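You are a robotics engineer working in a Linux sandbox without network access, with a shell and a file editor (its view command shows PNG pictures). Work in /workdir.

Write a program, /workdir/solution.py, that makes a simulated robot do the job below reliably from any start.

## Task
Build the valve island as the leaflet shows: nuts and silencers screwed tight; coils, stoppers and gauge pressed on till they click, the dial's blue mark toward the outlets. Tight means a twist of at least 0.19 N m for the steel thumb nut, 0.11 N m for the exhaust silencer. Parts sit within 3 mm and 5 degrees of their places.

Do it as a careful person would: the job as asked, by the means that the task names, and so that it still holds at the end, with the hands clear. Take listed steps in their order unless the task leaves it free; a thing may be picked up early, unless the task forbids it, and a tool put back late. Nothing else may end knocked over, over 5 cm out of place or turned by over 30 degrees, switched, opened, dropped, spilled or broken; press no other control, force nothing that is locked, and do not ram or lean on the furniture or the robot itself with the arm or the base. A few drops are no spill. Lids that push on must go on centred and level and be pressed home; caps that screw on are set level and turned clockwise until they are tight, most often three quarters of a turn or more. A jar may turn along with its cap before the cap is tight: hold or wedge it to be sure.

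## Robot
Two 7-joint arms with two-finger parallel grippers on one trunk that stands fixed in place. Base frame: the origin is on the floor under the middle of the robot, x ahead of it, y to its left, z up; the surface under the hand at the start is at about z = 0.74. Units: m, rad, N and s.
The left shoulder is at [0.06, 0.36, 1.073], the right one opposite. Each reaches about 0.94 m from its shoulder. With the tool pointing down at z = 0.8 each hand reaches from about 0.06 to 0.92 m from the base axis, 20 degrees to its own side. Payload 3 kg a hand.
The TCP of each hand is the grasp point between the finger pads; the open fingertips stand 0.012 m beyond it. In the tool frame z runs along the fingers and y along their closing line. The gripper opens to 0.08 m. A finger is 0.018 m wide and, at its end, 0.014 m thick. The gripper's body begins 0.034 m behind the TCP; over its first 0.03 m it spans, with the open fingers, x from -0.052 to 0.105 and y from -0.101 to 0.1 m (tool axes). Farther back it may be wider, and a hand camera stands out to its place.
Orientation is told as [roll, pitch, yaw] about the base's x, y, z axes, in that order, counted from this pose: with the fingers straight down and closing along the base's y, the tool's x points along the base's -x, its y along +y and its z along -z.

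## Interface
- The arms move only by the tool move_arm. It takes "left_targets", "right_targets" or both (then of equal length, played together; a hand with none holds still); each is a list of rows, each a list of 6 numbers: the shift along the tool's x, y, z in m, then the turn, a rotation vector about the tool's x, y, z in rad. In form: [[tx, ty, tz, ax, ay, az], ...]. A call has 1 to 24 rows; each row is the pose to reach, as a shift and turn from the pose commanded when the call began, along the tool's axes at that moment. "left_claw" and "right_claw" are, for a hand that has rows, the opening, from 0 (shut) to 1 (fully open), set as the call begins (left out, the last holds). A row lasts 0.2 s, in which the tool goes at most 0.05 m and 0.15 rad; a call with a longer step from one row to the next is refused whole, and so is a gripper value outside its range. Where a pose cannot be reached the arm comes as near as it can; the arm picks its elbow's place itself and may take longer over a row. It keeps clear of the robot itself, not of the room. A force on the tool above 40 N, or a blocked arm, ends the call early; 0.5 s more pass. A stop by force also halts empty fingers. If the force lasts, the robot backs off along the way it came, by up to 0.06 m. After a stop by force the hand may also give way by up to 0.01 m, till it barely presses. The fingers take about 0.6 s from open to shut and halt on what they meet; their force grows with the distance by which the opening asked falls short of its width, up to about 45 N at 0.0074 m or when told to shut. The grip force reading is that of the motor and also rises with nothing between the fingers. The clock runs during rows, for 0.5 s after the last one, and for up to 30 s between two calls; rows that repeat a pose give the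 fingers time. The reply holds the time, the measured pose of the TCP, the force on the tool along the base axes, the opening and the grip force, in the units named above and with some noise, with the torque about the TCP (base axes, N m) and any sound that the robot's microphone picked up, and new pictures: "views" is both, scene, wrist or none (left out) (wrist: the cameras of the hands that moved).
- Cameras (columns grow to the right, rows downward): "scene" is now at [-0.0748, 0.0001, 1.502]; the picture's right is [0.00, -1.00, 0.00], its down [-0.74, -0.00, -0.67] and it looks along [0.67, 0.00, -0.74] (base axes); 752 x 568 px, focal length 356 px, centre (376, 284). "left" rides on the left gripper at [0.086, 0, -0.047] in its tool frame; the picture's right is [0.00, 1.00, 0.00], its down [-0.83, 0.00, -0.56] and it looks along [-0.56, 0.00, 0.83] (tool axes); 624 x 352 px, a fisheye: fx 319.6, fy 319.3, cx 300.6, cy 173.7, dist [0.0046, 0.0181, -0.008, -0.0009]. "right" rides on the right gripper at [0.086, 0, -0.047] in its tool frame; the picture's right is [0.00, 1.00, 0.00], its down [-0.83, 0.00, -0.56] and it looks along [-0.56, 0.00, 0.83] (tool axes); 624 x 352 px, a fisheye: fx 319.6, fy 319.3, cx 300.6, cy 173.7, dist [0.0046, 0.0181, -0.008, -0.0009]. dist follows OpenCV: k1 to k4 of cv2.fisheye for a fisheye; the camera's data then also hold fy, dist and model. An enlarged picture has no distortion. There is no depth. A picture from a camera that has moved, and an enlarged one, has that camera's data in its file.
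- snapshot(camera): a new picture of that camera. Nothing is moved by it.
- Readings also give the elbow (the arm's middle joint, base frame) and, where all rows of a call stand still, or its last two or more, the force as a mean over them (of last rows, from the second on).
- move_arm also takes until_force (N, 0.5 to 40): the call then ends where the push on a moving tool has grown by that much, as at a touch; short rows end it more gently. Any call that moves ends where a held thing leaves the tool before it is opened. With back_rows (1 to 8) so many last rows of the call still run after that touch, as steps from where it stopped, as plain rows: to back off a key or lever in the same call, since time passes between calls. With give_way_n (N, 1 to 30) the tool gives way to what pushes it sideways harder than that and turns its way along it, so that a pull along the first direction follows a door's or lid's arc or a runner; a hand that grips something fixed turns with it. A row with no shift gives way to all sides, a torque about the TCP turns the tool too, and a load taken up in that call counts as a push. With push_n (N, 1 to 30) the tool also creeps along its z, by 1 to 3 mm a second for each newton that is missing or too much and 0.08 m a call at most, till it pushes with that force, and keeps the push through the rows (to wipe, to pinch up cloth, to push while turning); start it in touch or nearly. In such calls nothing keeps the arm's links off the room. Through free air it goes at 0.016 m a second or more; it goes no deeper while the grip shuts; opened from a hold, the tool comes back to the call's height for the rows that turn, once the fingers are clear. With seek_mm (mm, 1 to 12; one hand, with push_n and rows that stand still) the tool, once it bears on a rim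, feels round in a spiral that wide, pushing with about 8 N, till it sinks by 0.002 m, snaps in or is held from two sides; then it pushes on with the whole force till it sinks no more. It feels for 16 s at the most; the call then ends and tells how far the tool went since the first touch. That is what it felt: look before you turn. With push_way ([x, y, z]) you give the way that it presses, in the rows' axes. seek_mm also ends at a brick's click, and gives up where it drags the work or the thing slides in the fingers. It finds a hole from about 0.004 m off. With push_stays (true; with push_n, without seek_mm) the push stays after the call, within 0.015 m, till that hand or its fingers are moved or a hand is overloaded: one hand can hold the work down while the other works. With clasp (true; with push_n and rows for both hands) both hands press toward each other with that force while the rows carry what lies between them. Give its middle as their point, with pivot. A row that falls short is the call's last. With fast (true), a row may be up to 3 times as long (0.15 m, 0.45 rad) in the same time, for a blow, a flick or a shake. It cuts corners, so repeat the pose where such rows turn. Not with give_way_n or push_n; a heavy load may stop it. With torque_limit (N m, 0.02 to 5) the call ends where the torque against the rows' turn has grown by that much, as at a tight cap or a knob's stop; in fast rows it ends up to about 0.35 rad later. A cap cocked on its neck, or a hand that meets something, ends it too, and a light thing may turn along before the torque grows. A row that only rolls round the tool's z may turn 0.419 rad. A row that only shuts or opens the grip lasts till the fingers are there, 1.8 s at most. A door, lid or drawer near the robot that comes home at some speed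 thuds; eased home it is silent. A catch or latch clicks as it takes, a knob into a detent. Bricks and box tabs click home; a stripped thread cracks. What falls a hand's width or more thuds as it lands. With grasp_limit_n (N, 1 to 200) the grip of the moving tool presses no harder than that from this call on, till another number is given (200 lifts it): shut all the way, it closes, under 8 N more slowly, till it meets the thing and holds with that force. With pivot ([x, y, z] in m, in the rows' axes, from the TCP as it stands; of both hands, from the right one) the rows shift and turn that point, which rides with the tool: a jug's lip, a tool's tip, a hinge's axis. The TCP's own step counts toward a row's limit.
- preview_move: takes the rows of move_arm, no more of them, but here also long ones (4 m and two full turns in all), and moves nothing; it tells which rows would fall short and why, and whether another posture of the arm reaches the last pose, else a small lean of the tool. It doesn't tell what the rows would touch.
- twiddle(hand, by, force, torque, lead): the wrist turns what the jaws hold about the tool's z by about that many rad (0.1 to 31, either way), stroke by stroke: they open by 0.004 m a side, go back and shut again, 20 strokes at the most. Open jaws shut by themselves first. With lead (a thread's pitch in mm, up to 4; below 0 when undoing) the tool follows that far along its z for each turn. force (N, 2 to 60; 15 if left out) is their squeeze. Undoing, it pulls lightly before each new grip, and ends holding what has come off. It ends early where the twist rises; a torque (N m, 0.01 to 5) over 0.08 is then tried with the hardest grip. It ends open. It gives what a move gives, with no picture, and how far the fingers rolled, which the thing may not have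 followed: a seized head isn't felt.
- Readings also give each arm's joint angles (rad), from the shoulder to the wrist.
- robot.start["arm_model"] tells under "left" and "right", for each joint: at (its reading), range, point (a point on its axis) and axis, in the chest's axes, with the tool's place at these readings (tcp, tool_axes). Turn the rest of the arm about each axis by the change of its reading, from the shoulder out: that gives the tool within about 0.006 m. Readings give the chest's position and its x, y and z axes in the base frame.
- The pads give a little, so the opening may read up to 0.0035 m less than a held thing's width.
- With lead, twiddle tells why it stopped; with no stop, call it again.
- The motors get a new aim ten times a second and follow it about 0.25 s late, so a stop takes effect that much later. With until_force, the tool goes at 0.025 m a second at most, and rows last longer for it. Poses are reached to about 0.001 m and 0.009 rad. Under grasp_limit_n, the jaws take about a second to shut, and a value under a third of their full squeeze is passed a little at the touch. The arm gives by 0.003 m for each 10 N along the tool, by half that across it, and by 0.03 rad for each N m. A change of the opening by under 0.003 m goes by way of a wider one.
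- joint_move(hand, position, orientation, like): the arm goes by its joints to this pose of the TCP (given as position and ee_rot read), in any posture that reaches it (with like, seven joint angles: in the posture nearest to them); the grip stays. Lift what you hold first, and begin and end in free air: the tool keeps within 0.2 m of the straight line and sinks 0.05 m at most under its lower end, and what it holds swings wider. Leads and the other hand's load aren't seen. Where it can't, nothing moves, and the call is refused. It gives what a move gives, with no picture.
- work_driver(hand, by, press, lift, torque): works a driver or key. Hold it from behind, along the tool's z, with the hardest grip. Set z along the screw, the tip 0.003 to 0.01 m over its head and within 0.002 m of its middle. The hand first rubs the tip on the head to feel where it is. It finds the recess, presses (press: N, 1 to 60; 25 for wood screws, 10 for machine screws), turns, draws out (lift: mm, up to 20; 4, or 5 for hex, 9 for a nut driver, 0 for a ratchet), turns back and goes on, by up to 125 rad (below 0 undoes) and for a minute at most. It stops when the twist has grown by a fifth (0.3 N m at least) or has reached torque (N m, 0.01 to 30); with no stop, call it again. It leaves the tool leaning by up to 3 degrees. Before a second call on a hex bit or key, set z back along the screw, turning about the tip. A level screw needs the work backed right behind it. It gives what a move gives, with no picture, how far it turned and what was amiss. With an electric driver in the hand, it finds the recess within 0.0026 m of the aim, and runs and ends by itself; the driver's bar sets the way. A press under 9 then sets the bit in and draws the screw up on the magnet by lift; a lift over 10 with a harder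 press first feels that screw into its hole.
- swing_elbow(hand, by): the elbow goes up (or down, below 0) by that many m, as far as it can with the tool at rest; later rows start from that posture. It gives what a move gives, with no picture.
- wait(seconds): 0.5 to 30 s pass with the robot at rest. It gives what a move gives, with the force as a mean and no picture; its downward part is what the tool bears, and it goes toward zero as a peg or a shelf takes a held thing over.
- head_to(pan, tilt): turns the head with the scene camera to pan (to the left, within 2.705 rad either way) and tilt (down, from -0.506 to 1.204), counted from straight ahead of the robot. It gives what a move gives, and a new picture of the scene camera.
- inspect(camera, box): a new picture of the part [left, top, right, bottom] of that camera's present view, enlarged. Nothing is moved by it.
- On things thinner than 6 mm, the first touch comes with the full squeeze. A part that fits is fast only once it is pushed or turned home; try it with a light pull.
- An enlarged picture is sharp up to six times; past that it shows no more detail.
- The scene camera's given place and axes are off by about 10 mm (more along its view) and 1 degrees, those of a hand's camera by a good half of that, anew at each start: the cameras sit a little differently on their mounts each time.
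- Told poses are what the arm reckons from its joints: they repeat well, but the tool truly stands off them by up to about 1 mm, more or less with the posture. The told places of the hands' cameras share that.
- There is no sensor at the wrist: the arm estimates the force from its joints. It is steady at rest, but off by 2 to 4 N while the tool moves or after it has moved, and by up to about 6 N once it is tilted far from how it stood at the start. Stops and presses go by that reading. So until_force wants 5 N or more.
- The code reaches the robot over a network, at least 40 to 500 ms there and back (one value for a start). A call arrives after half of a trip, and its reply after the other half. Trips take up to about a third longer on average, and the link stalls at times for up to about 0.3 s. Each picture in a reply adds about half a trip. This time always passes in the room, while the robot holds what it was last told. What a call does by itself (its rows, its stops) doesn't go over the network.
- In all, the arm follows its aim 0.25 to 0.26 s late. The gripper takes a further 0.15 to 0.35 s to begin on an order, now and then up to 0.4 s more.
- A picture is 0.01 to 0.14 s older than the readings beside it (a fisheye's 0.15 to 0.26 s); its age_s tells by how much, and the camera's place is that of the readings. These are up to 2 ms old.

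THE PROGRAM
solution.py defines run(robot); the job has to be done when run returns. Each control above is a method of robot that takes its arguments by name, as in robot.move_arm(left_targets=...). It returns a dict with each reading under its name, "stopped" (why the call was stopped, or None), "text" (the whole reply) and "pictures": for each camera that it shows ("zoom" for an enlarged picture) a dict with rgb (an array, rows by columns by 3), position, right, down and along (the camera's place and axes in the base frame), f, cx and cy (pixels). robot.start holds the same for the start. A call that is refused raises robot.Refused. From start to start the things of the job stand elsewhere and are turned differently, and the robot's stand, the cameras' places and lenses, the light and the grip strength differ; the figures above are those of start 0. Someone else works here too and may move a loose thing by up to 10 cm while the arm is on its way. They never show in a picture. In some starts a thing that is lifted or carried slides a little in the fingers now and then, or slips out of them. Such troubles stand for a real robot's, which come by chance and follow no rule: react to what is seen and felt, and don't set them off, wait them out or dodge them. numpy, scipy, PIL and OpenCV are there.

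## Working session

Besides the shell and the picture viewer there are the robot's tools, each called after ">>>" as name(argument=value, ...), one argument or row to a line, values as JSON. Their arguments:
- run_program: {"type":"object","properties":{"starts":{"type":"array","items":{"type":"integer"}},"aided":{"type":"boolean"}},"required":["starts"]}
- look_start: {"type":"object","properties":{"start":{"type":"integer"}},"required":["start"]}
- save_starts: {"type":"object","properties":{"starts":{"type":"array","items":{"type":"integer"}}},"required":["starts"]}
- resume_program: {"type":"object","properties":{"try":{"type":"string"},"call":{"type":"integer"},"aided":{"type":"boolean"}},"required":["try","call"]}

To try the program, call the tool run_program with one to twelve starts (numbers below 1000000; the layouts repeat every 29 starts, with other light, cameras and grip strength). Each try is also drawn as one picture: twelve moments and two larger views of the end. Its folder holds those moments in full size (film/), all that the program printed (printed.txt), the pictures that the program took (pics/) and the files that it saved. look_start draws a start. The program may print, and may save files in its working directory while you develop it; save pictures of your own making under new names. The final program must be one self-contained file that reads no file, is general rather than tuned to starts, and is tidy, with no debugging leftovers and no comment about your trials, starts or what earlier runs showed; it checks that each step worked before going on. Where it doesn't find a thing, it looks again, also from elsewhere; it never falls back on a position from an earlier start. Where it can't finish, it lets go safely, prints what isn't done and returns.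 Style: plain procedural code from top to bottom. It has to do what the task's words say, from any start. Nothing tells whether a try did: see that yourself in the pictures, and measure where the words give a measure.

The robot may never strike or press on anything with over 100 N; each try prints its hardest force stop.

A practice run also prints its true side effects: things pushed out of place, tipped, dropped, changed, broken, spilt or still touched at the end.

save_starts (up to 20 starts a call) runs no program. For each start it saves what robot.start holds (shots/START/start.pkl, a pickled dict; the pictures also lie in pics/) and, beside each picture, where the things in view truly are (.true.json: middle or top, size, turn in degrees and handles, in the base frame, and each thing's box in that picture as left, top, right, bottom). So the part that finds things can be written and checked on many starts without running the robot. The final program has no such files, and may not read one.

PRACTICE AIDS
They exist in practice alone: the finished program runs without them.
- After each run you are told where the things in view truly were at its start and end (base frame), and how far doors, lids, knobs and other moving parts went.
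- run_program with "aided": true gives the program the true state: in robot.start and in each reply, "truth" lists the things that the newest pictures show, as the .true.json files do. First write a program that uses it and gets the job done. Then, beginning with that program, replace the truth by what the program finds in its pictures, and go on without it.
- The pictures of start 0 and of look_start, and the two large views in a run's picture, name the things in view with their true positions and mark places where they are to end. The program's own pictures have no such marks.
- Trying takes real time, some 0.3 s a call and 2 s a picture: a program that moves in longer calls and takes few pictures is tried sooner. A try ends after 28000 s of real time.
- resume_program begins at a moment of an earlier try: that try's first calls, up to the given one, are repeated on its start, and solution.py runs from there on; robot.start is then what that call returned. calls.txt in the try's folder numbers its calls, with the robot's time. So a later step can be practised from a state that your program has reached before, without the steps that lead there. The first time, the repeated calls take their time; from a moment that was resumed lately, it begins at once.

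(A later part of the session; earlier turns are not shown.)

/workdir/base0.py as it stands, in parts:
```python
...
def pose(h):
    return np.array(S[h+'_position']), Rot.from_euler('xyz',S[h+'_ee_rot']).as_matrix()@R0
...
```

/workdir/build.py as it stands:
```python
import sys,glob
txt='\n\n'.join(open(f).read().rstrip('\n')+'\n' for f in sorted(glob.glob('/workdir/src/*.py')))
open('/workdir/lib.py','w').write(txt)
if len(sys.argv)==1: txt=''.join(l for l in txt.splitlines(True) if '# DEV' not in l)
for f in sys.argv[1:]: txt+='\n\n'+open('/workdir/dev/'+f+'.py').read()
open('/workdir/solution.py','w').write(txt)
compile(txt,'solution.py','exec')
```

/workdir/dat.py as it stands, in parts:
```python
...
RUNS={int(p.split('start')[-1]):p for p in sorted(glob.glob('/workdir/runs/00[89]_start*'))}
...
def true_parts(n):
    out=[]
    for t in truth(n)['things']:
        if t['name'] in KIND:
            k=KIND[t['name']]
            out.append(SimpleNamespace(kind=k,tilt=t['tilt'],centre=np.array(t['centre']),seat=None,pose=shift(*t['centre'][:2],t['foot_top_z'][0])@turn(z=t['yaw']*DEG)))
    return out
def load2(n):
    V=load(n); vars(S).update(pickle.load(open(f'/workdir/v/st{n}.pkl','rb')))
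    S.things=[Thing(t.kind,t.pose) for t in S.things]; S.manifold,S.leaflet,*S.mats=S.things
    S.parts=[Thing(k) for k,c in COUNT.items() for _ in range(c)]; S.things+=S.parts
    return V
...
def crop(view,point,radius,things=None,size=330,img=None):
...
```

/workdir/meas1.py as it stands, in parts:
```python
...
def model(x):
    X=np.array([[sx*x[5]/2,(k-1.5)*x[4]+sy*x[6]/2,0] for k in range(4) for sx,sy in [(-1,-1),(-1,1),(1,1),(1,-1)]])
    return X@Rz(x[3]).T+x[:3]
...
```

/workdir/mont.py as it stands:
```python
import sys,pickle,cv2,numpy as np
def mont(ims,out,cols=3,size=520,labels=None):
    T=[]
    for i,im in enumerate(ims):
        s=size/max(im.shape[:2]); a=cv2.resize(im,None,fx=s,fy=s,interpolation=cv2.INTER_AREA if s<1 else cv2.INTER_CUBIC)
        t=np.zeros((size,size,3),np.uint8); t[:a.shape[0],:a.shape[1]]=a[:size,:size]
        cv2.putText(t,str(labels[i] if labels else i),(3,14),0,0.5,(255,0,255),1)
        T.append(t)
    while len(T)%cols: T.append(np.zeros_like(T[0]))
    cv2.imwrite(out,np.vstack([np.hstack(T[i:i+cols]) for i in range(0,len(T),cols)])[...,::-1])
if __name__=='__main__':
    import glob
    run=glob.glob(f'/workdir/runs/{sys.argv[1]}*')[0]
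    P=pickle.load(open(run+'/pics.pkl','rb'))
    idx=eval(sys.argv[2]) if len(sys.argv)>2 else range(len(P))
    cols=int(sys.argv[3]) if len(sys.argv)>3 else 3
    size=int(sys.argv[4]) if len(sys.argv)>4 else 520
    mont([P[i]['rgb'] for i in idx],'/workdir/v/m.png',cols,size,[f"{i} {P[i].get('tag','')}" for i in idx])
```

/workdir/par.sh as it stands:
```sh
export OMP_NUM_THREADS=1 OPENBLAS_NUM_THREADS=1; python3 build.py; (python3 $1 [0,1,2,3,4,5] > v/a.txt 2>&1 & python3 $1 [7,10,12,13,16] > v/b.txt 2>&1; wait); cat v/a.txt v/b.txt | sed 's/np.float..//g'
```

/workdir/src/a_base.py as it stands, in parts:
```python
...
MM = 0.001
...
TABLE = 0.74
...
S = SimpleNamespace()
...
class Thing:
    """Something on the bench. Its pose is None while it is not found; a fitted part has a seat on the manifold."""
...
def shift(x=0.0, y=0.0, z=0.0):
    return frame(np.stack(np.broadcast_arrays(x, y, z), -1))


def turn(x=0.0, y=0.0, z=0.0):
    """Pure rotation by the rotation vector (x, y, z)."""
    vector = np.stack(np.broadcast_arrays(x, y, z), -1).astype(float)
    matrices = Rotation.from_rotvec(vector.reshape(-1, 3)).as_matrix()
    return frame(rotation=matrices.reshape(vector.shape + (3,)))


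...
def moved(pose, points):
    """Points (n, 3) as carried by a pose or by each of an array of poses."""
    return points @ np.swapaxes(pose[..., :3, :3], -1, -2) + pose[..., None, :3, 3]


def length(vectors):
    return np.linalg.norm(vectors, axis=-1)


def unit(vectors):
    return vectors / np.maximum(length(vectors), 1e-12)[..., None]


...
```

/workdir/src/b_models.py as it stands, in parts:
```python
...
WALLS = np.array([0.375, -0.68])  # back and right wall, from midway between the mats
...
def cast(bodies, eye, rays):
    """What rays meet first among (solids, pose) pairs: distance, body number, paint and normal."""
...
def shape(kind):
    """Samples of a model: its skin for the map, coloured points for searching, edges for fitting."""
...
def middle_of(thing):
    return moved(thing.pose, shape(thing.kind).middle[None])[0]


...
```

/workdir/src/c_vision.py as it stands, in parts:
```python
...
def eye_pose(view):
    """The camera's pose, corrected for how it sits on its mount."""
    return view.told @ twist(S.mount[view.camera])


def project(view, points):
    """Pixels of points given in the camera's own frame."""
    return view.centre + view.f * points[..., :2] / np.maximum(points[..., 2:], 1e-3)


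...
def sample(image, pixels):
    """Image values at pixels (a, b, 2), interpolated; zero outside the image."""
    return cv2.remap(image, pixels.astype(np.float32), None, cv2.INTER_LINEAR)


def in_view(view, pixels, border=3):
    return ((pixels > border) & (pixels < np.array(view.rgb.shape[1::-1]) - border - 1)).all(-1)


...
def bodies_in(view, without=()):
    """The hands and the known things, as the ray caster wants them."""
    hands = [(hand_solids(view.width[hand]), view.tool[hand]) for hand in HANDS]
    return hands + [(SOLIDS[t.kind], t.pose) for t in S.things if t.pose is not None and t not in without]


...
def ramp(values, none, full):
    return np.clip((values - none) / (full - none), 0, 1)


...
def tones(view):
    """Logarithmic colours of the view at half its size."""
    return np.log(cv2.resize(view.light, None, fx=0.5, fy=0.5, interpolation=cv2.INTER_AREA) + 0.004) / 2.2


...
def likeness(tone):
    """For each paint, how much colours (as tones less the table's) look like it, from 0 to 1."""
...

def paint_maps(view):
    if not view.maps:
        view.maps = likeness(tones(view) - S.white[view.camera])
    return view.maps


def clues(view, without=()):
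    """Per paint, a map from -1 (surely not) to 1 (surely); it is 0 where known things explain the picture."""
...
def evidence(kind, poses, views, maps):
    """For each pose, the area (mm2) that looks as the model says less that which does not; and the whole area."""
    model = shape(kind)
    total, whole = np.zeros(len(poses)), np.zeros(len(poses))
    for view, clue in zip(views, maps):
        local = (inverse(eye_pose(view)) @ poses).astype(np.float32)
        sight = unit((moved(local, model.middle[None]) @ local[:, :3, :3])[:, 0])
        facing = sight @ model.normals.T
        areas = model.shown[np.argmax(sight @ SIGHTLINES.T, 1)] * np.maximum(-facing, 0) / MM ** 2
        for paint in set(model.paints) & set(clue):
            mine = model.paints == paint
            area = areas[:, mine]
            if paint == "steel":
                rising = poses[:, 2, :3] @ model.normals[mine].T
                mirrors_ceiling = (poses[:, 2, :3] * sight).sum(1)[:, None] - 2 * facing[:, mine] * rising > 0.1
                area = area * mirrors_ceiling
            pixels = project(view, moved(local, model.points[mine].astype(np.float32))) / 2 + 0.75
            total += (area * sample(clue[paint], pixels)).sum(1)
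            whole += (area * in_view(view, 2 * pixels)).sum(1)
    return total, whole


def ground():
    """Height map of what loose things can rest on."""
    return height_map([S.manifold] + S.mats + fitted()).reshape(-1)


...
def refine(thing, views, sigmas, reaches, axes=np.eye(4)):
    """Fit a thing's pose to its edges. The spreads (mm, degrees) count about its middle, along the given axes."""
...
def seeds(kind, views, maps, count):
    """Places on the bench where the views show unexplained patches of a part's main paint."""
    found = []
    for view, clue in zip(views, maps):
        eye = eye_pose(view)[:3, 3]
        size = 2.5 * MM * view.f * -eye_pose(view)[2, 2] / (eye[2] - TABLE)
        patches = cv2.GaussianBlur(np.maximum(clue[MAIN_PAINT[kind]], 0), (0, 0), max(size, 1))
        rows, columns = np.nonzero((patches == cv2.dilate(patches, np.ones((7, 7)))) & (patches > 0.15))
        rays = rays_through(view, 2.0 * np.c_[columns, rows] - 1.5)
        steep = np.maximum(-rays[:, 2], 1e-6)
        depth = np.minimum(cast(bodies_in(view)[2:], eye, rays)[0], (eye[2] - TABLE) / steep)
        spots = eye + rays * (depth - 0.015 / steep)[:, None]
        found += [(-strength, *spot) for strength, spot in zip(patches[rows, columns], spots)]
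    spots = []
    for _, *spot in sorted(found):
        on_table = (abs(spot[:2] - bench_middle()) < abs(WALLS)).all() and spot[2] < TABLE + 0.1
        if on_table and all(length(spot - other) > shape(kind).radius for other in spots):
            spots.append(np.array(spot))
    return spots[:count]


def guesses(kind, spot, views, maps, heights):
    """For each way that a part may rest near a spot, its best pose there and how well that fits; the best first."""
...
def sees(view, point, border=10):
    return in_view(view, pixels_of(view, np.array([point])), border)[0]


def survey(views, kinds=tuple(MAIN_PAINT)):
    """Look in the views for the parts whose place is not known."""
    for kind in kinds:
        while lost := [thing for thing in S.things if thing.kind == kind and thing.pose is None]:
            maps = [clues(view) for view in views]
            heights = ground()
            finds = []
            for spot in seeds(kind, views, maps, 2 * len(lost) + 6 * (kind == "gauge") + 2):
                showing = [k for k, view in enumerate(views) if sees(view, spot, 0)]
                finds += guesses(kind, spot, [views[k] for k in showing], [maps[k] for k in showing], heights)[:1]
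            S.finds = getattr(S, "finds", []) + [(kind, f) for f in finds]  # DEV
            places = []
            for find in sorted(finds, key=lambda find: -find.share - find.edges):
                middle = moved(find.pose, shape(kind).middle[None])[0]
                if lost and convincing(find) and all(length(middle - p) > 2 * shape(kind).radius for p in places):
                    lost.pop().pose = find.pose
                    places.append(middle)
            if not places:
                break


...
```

View /workdir/v/m.png

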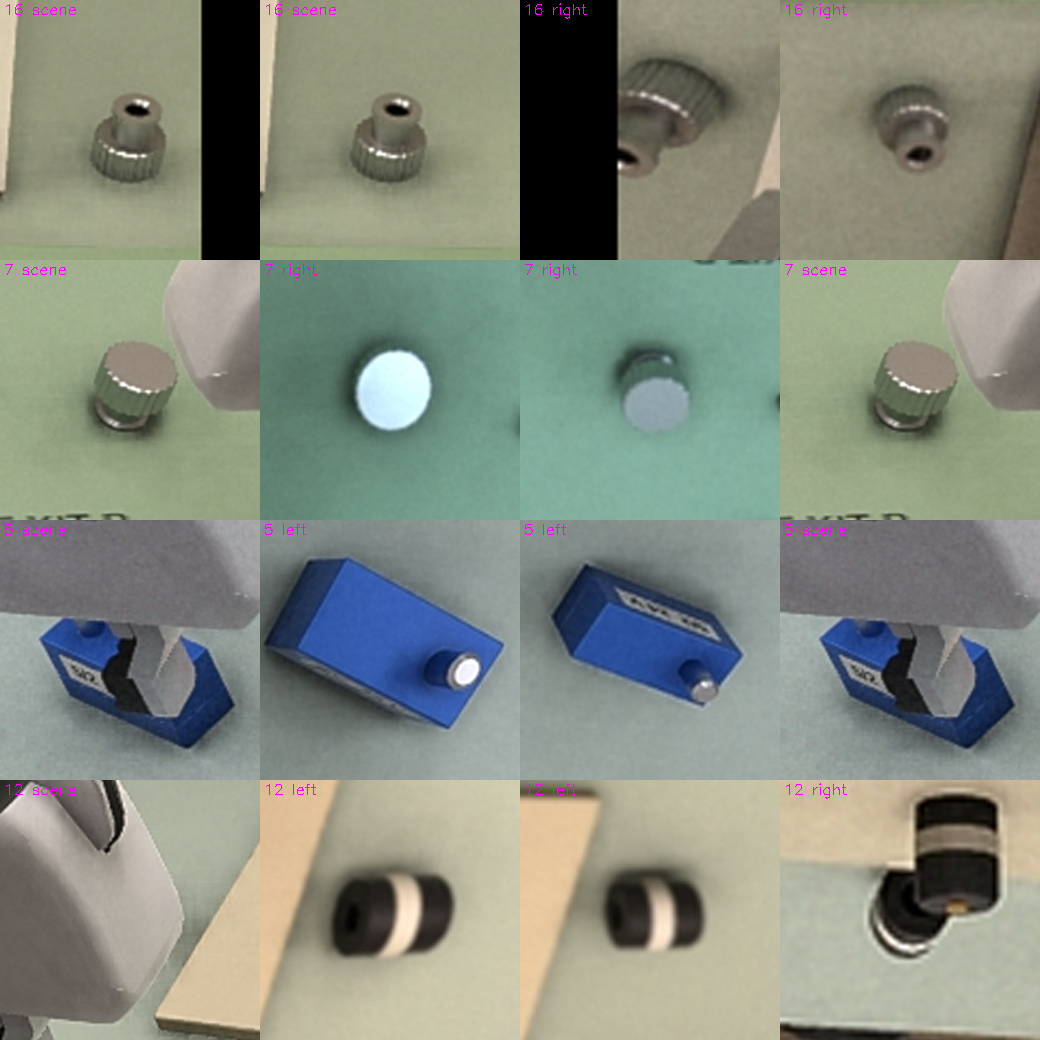

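```bash
cd /workdir; cat > t16.py <<'E'
from dat import *
from mont import mont
V=load2(16); c=np.array((.869,-.259,.752))
ims=[]
for vs in (V[2:4],V[3:4],V[16:18]):
    maps=[clues(v) for v in vs]
    print([np.round(s,3) for s in seeds('nut',vs,maps,8)])
    G=guesses('nut',c,vs,maps,ground())
    for g in G: print(g.way,moved(g.pose,shape('nut').middle[None])[0],'%.2f %.2f %.0f %.2f'%(g.share,g.edges,g.total,g.worth))
    v=vs[-1]; t=Thing('nut',G[0].pose)
    m=cv2.resize((maps[-1]['steel'][1:-1,1:-1]*127+128).astype(np.uint8),v.rgb.shape[1::-1])
    ims+=[crop(v,c,.03,[t]),crop(v,c,.03,img=np.dstack([m]*3))]
mont(ims,'v/m.png',6,220)
E
python3 t16.py
```

```text
[array([ 0.764, -0.444,  0.755]), array([ 0.567, -0.284,  0.763]), array([ 0.823, -0.623,  0.755]), array([1.038, 0.284, 0.755]), array([0.735, 0.307, 0.763]), array([1.037, 0.311, 0.755]), array([0.728, 0.261, 0.763]), array([1.037, 0.337, 0.755])]
upturned [ 0.862 -0.257  0.753] 0.41 0.53 180 1.49
lying [ 0.848 -0.252  0.752] 0.39 0.19 100 0.74
leaning [ 0.868 -0.261  0.755] 0.16 0.24 81 0.69
[array([ 0.764, -0.444,  0.755]), array([ 0.567, -0.284,  0.763]), array([ 0.823, -0.623,  0.755]), array([ 1.026, -0.637,  0.755]), array([ 1.029, -0.602,  0.755]), array([ 0.856, -0.253,  0.755]), array([ 1.033, -0.281,  0.755]), array([ 0.876, -0.261,  0.755])]
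upturned [ 0.861 -0.258  0.754] 0.41 0.54 82 1.50
leaning [ 0.871 -0.261  0.755] 0.29 0.24 59 0.96
lying [ 0.862 -0.252  0.752] 0.18 0.24 42 0.75
[array([ 0.561, -0.277,  0.763]), array([ 0.756, -0.438,  0.755]), array([ 0.867, -0.254,  0.755]), array([ 1.039, -0.51 ,  0.755]), array([ 1.033, -0.606,  0.755]), array([ 1.04 , -0.635,  0.755]), array([ 1.033, -0.557,  0.755]), array([ 1.035, -0.263,  0.755])]
lying [ 0.863 -0.258  0.752] 0.29 0.36 134 1.36
leaning [ 0.873 -0.256  0.756] 0.18 0.39 103 1.16
upturned [ 0.865 -0.259  0.755] 0.21 0.49 88 1.10
```

View /workdir/v/m.png

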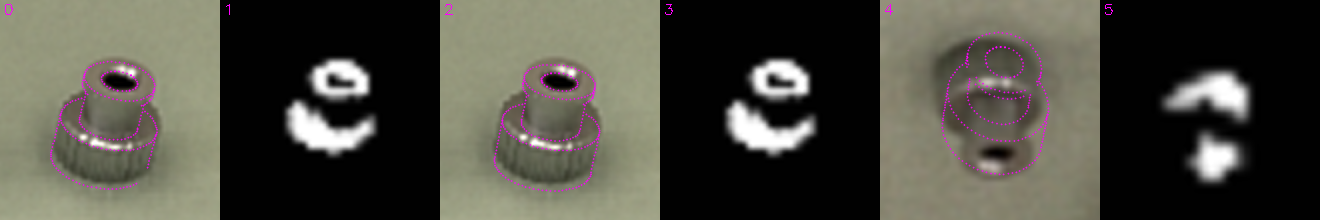

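```bash
cd /workdir; cat > t17.py <<'E'
from dat import *
from mont import mont
ims=[];lab=[]
for n in sorted(RUNS):
    V=load2(n)
    c=[(v.f/length(p.centre-eye_pose(v)[:3,3]),i,j) for j,p in enumerate(true_parts(n)) if p.kind=='nut' for i,v in enumerate(V) if sees(v,p.centre,40) and v.camera!='scene' and cast(bodies_in(v),eye_pose(v)[:3,3],unit(p.centre-eye_pose(v)[:3,3])[None])[0][0]>length(p.centre-eye_pose(v)[:3,3])]
    for s,i,j in sorted(c)[::-1][:2]:
        p=true_parts(n)[j]; ims.append(crop(V[i],p.centre,.025,size=210)); lab.append(f'{n} {s:.0f}')
mont(ims[:21],'v/m.png',7,210,lab)
E
python3 t17.py
```

```text
(no output)
```

View /workdir/v/m.png

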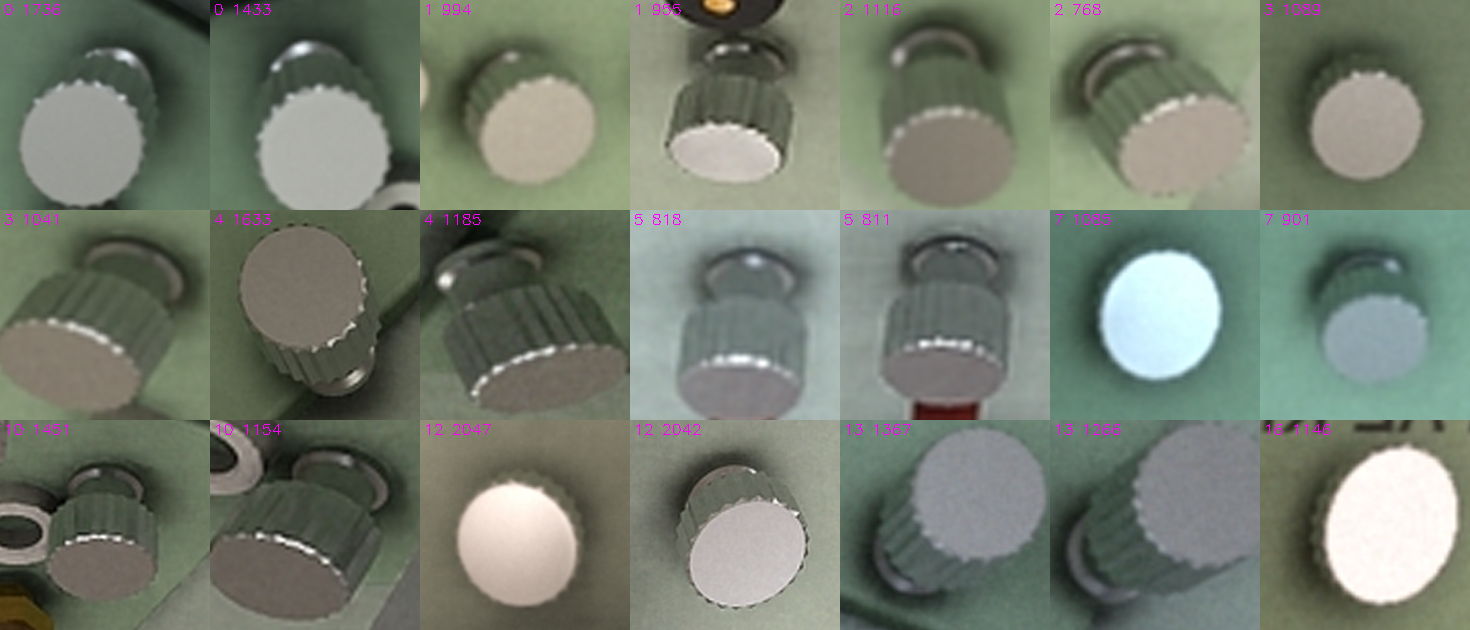

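```bash
cd /workdir; python3 - <<'E'
p='src/c_vision.py'; s=open(p).read()
def rep(a,b,n=1):
    global s
    assert s.count(a)>=1,a
    s=s.replace(a,b)
rep('''def paint_maps(view):
    if not view.maps:
        view.maps = likeness(tones(view) - S.white[view.camera])
    return view.maps
''','''def pixel_size(view):
    """Metres of the table that a pixel spans in the middle of a view."""
    eye = eye_pose(view)
    return (eye[2, 3] - TABLE) / max(-eye[2, 2], 0.3) / view.f


def paint_maps(view):
    """Likeness maps of a view. Steel that mirrors the ground looks dull: a shade darker than its surroundings."""
    if not view.maps:
        tone = tones(view) - S.white[view.camera]
        level = np.clip(160 + 100 * tone.mean(-1), 0, 255).astype(np.uint8)
        around = cv2.medianBlur(level, 2 * min(int(15 * MM / pixel_size(view)) + 1, 100) + 1)
        view.maps = likeness(tone)
        view.maps["dull"] = ramp(around - level.astype(float), 3, 14) * ramp(level.astype(float), 30, 60)
    return view.maps
''')
rep('''            area = areas[:, mine]
            if paint == "steel":
                rising = poses[:, 2, :3] @ model.normals[mine].T
                mirrors_ceiling = (poses[:, 2, :3] * sight).sum(1)[:, None] - 2 * facing[:, mine] * rising > 0.1
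                area = area * mirrors_ceiling
            pixels = project(view, moved(local, model.points[mine].astype(np.float32))) / 2 + 0.75
            total += (area * sample(clue[paint], pixels)).sum(1)
            whole += (area * in_view(view, 2 * pixels)).sum(1)
''','''            pixels = project(view, moved(local, model.points[mine].astype(np.float32))) / 2 + 0.75
            area, signs = areas[:, mine], sample(clue[paint], pixels)
            if paint == "steel":
                rising = poses[:, 2, :3] @ model.normals[mine].T
                mirrors_ceiling = (poses[:, 2, :3] * sight).sum(1)[:, None] - 2 * facing[:, mine] * rising > 0.1
                area = area * np.where(mirrors_ceiling, 1, 0.4)
                signs = np.where(mirrors_ceiling, signs, sample(clue["dull"], pixels))
            total += (area * signs).sum(1)
            whole += (area * in_view(view, 2 * pixels + 0.5, -1)).sum(1)
''')
rep('size = 2.5 * MM * view.f * -eye_pose(view)[2, 2] / (eye[2] - TABLE)','size = 2.5 * MM / pixel_size(view)')
rep('< abs(WALLS)).all() and','< abs(WALLS) - [0.04, 0.07]).all() and')
rep('2 * len(lost) + 6 * (kind == "gauge") + 2','2 * len(lost) + (8 if kind in ("gauge", "nut") else 2)')
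open(p,'w').write(s)
E
python3 build.py; python3 t16.py; bash par.sh t11.py | grep -v "extra gauge"
```

```text
[array([ 0.764, -0.444,  0.755]), array([ 0.567, -0.284,  0.763]), array([0.735, 0.307, 0.763]), array([0.728, 0.261, 0.763]), array([ 0.858, -0.254,  0.755]), array([0.744, 0.335, 0.763]), array([0.762, 0.277, 0.763]), array([0.549, 0.221, 0.763])]
upturned [ 0.86  -0.258  0.754] 0.70 0.53 503 1.49
lying [ 0.869 -0.26   0.752] 0.68 0.49 380 1.24
leaning [ 0.851 -0.257  0.755] 0.72 0.34 374 1.08
upright [ 0.849 -0.254  0.753] 0.13 0.54 126 0.91
[array([ 0.764, -0.444,  0.755]), array([ 0.567, -0.284,  0.763]), array([ 0.856, -0.253,  0.755]), array([ 0.876, -0.261,  0.755])]
upturned [ 0.86  -0.257  0.755] 0.69 0.52 250 1.48
lying [ 0.869 -0.26   0.752] 0.69 0.52 217 1.39
leaning [ 0.851 -0.257  0.755] 0.58 0.34 161 0.98
upright [ 0.849 -0.254  0.753] 0.12 0.54 55 0.88
[array([ 0.561, -0.277,  0.763]), array([ 0.756, -0.438,  0.755]), array([ 0.867, -0.254,  0.755]), array([ 0.98 , -0.21 ,  0.755]), array([ 0.928, -0.211,  0.755])]
lying [ 0.869 -0.258  0.752] 0.81 0.58 450 1.58
upturned [ 0.864 -0.26   0.755] 0.55 0.49 398 1.34
leaning [ 0.86  -0.261  0.755] 0.54 0.43 357 1.22
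upright [ 0.86  -0.261  0.752] 0.11 0.38 100 0.73
start 0 27 s
   rejected [('bar', 'upr', 0.84, 0.78), ('nut', 'lea', 0.46, 0.31)]
start 1 25 s
   coil [0.78  0.106 0.752] [ 0.4 -0.5  0.8] tilt 0 0 dyaw 0 upright 0.33 0.79
start 2 25 s
   valve [0.596 0.015 0.763] [-0.3 -1.3 -0.4] tilt 0 0 dyaw 180 upright 0.68 0.73
start 3 16 s
   rejected [('nut', 'lea', 1.0, 0.0)]
start 4 18 s
   valve [0.532 0.47  0.763] [-1.7 -0.1 -0.3] tilt 0 0 dyaw 179 upright 0.63 0.66
   rejected [('nut', 'lyi', 0.6, 0.71), ('nut', 'lea', 0.57, 0.15)]
start 5 15 s
  MISSED valve [0.561 0.552 0.763] 0
  MISSED coil [0.683 0.589 0.752] 0
   rejected [('valve', 'upr', 0.16, 0.84), ('valve', 'upr', 0.16, 0.85), ('valve', 'upr', 0.16, 0.85), ('valve', 'lea', 0.16, 0.85), ('nut', 'lyi', 1.0, 0.0)]
start 7 23 s
   rejected [('nut', 'lea', 0.81, 0.17)]
start 10 15 s
   rejected [('gauge', 'lyi', 0.12, 0.68), ('coil', 'lyi', 0.13, 0.59), ('nut', 'lea', 0.66, 0.29)]
start 12 24 s
   valve [0.706 0.256 0.763] [-8.6 -2.2  7.4] tilt 0 1 dyaw 1 leaning 0.62 0.74
  MISSED coil [0.632 0.538 0.752] 87
   silencer [ 0.864 -0.144  0.768] [ 9.1 -1.  -7.9] tilt 0 0 dyaw 0 upright 0.85 0.78
   rejected [('nut', 'lea', 0.99, 0.09)]
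start 13 20 s
start 16 29 s
   nut [ 0.869 -0.259  0.752] [-9.4  1.5  2.5] tilt 180 169 dyaw 0 upturned 0.70 0.52
```

```bash
cd /workdir; cat > t16.py <<'E'
from dat import *
from mont import mont
V=load2(16); c=np.array((.869,-.259,.7525))
ims=[]
t=Thing('nut',shift(.869,-.259,.765)@turn(y=np.pi))
for vs in (V[3:4],V[16:18]):
    t=Thing('nut',shift(.869,-.259,.765)@turn(y=np.pi))
    ims+=[crop(vs[-1],c,.022,[t],size=330)]
    print(refine(t,vs,(3,3,.5,0,0,0),(3,2,1)),middle_of(t),evidence('nut',t.pose[None],vs,[clues(v) for v in vs]))
    ims+=[crop(vs[-1],c,.022,[t],size=330)]
mont(ims,'v/m.png',4,330)
E
python3 t16.py
```

```text
0.6410399 [ 0.865 -0.259  0.752] (array([213.939]), array([391.529]))
0.52586204 [ 0.868 -0.259  0.753] (array([318.859]), array([807.318]))
```

View /workdir/v/m.png

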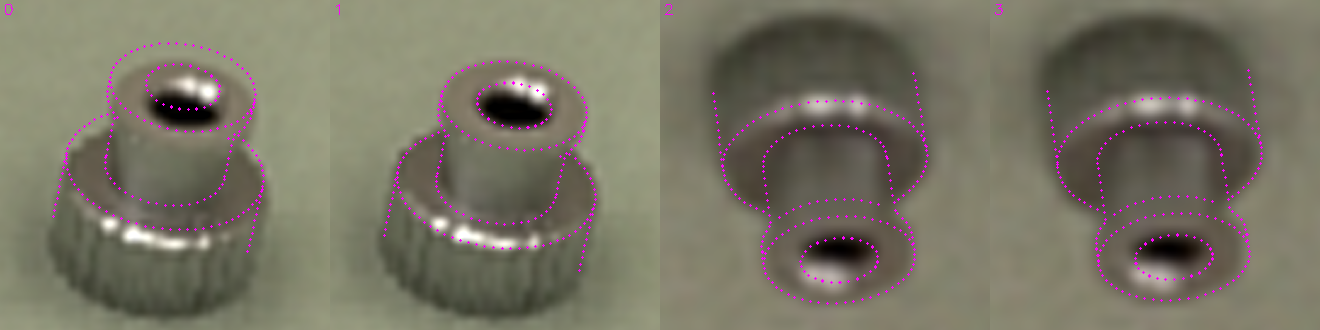

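```bash
cd /workdir; ls runs/007_start0; cut -c1-260 runs/007_start0/calls.txt | sed -n '108,126p'; ls runs/007_start0/*.py 2>/dev/null && grep -n "def stroke" -A22 runs/007_start0/solution.py | cut -c1-220
```

```text
calls.txt
film
film.png
pics
pics.pkl
printed.txt
solution.py
108 183.2 s wait
109 186.5 s move_arm
110 189.7 s move_arm
111 191.5 s move_arm
112 193.4 s move_arm
113 195.1 s move_arm
114 197.2 s move_arm
115 198.4 s move_arm
116 200.0 s move_arm
117 201.6 s move_arm
118 204.3 s move_arm
119 204.7 s snapshot
120 208.8 s move_arm
121 210.6 s move_arm
122 213.5 s move_arm
123 217.3 s move_arm
124 219.3 s move_arm
125 222.2 s move_arm
126 226.0 s move_arm
runs/007_start0/solution.py
```

```bash
cd /workdir; grep -n "torque_limit" -B12 -A12 runs/007_start0/solution.py | cut -c1-200 | head -70; grep -n "def rel\|def mv\|def rows" -A10 runs/007_start0/solution.py | head -40 | cut -c1-200; sed -n 1,19p runs/007_start0/printed.txt | cut -c1-170
```

```text
92-    def seat(h,x,y,z,yaw,depth,tag):
93-        turn_to(robot,h,man(x,y,0.12),yaw); R=Rz(yaw)@R0
94-        go(robot,h,man(x,y,z),R)
95-        n=int(depth/0.004)
96-        mv(robot,h,[[0,0,0.004*k,0,0,0] for k in range(1,n+1)],'down',until_force=6)
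97-    def up(h,w):
98-        mv(robot,h,[[0]*6],'go',claw=w/80)
99-        p,R=pose(h); go(robot,h,[p[0],p[1],0.9],R)
100-    h='right'
101-    def screw(name,x,y,w,n,per,count,lim,grip):
102-        for k in range(count):
103-            mv(robot,h,[[0]*6],'go',claw=0,grasp_limit_n=grip)
104:            r=mv(robot,h,[[0,0,0,0,0,per*i] for i in range(1,n+1)],'turn',torque_limit=lim)
105-            if k%3==0 or r['stopped']: look(robot,name,man(x,y,0.03))
106-            if r['stopped']: break
107-            dz=0.0012*per*n/6.28
108-            mv(robot,h,[[0,0,dz,0,0,0]]*3+[[0,0,dz,0,0,-per*i] for i in range(1,n+1)],'go',claw=(w+7)/80)
109-        a=yawof(pose(h)[1])
110-        mv(robot,h,[[0]*6]*4,'opened',claw=(w+7)/80)
111-        go(robot,h,pose(h)[0],Rz(0.5)@R0) if abs(a-0.5)<2.8 else None
112-        mv(robot,h,[[0]*6],'shut',claw=0,grasp_limit_n=200)
113-        for i in range(9):
114-            r=mv(robot,h,[[0,0,0,0,0,0.03*j] for j in (1,2,3,4,4,4)],'tight')
115-            if abs(r[h+'_torque'][2])>1.0: break
116-        look(robot,name,man(x,y,0.03))
16:def rows_to(h,p,R,step=0.045,turn=0.14):
17-    p0,Q=pose(h)
18-    d=Q.T@(np.array(p)-p0); w=Rot.from_matrix(Q.T@R).as_rotvec()
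19-    n=int(max(1,np.ceil(np.linalg.norm(d)/step),np.ceil(np.linalg.norm(w)/turn)))
20-    return [list(map(float,np.r_[d,w]*(i+1)/n)) for i in range(n)]
21-def go(robot,h,p,R,step=0.045,claw=None,**kw):
22-    while True:
23-        rows=rows_to(h,p,R,step)
24-        a={h+'_targets':rows[:24]}
25-        if claw is not None: a[h+'_claw']=claw
26-        t=time.time()
--
45:def mv(robot,h,rows,tag='',claw=None,**kw):
46-    a={h+'_targets':[list(map(float,r)) for r in rows]}
47-    if claw is not None: a[h+'_claw']=float(claw)
48-    t=time.time(); r=note(robot.move_arm(**a,**kw)); show(h,r,tag,t); return r
49-STD=('clock','position','ee_rot','contact_force','torque','width','grasp_force','joint angles','elbow','chest','head pan','joints allow')
50-def show(h,r,tag,t):
51-    extra=[l for l in r['text'].split('\n') if not any(s in l.split(':')[0] for s in STD)]
52-    if tag=='go' and not r['stopped']: return
53-    other='right' if h=='left' else 'left'
54-    extra=[e.split('; the commanded')[0] for e in extra if not e.startswith(other+'_mean')]
55-    print(tag,r[h+'_position'],r[h+'_ee_rot'],'F',r[h+'_contact_force'],'Tz',r[h+'_torque'][2],'w',r[h+'_width'],r[h+'_grasp_force'],extra,'t',r['clock'],'real %.0f'%(time.time()-t))
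down [0.7088, -0.0759, 0.8368] [0.002, -0.004, 2.998] F [-0.2, -0.1, 0.2] Tz 0.02 w 0.0246 45.0 ['stopped in row 4 (right hand): the force on the tool changed by as much 
turn [0.7087, -0.0751, 0.8375] [0.0, 0.0, -1.093] F [-1.5, -1.3, -0.8] Tz 0.02 w 0.0251 15.7 [] t 204.3 real 3
TRUTH [([0.709, -0.075, 0.827], -47.0, 2, [0.814, 0.84]), ([0.693, 0.027, 0.778], -91.0, 0, [0.74, 0.816])]
turn [0.7084, -0.0746, 0.8364] [-0.004, 0.002, -1.115] F [-5.7, 1.2, -1.6] Tz -0.21 w 0.0254 12.0 [] t 213.5 real 5
turn [0.7083, -0.0752, 0.8354] [0.0, 0.002, -1.111] F [-1.0, 2.0, 0.6] Tz -0.01 w 0.0257 12.8 [] t 222.2 real 4
turn [0.7086, -0.075, 0.8346] [0.0, 0.002, -1.113] F [-2.4, 2.1, -0.2] Tz 0.03 w 0.0254 12.8 [] t 230.7 real 5
TRUTH [([0.709, -0.075, 0.821], -28.0, 0, [0.809, 0.834]), ([0.693, 0.027, 0.778], -91.0, 0, [0.74, 0.816])]
turn [0.7087, -0.0756, 0.8341] [0.002, 0.0, -1.115] F [-0.9, 3.7, -0.8] Tz -0.1 w 0.0254 12.3 [] t 239.8 real 4
turn [0.7084, -0.0751, 0.8325] [-0.002, 0.002, -1.106] F [-3.8, 2.0, -1.4] Tz -0.03 w 0.0254 12.4 [] t 248.8 real 4
turn [0.7084, -0.0747, 0.8323] [0.0, 0.0, -1.105] F [-5.2, 1.6, -0.2] Tz 0.01 w 0.0251 12.8 [] t 257.7 real 5
TRUTH [([0.709, -0.075, 0.819], -8.0, 0, [0.806, 0.831]), ([0.693, 0.027, 0.778], -91.0, 0, [0.74, 0.816])]
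turn [0.7087, -0.0752, 0.831] [-0.002, -0.002, -1.115] F [-2.7, 2.1, 0.2] Tz 0.04 w 0.0257 13.4 [] t 266.7 real 5
turn [0.7088, -0.0756, 0.8307] [-0.004, 0.002, -1.114] F [-0.4, 2.3, -1.9] Tz 0.07 w 0.0254 12.7 [] t 275.6 real 7
turn [0.7087, -0.0753, 0.8295] [-0.005, -0.004, -1.113] F [-0.1, 2.9, -1.0] Tz 0.07 w 0.0254 13.0 [] t 284.3 real 5
TRUTH [([0.709, -0.075, 0.816], 8.0, 0, [0.804, 0.829]), ([0.693, 0.027, 0.778], -91.0, 0, [0.74, 0.816])]
turn [0.7084, -0.0752, 0.8282] [-0.002, 0.002, -1.114] F [-3.5, 0.6, -1.7] Tz -0.01 w 0.0254 13.3 [] t 293.3 real 5
turn [0.7081, -0.0746, 0.8277] [0.0, -0.002, -1.113] F [-5.2, 1.0, -1.3] Tz 0.09 w 0.0254 13.2 [] t 301.5 real 6
turn [0.7092, -0.0756, 0.8277] [-0.002, -0.002, 0.187] F [1.6, 1.4, -1.4] Tz -0.14 w 0.0254 11.2 ['stopped in row 8 (right hand): the torque grew by the amount asked'] t 
TRUTH [([0.708, -0.075, 0.814], 135.0, 0, [0.802, 0.827]), ([0.693, 0.027, 0.778], -91.0, 0, [0.74, 0.816])]
```

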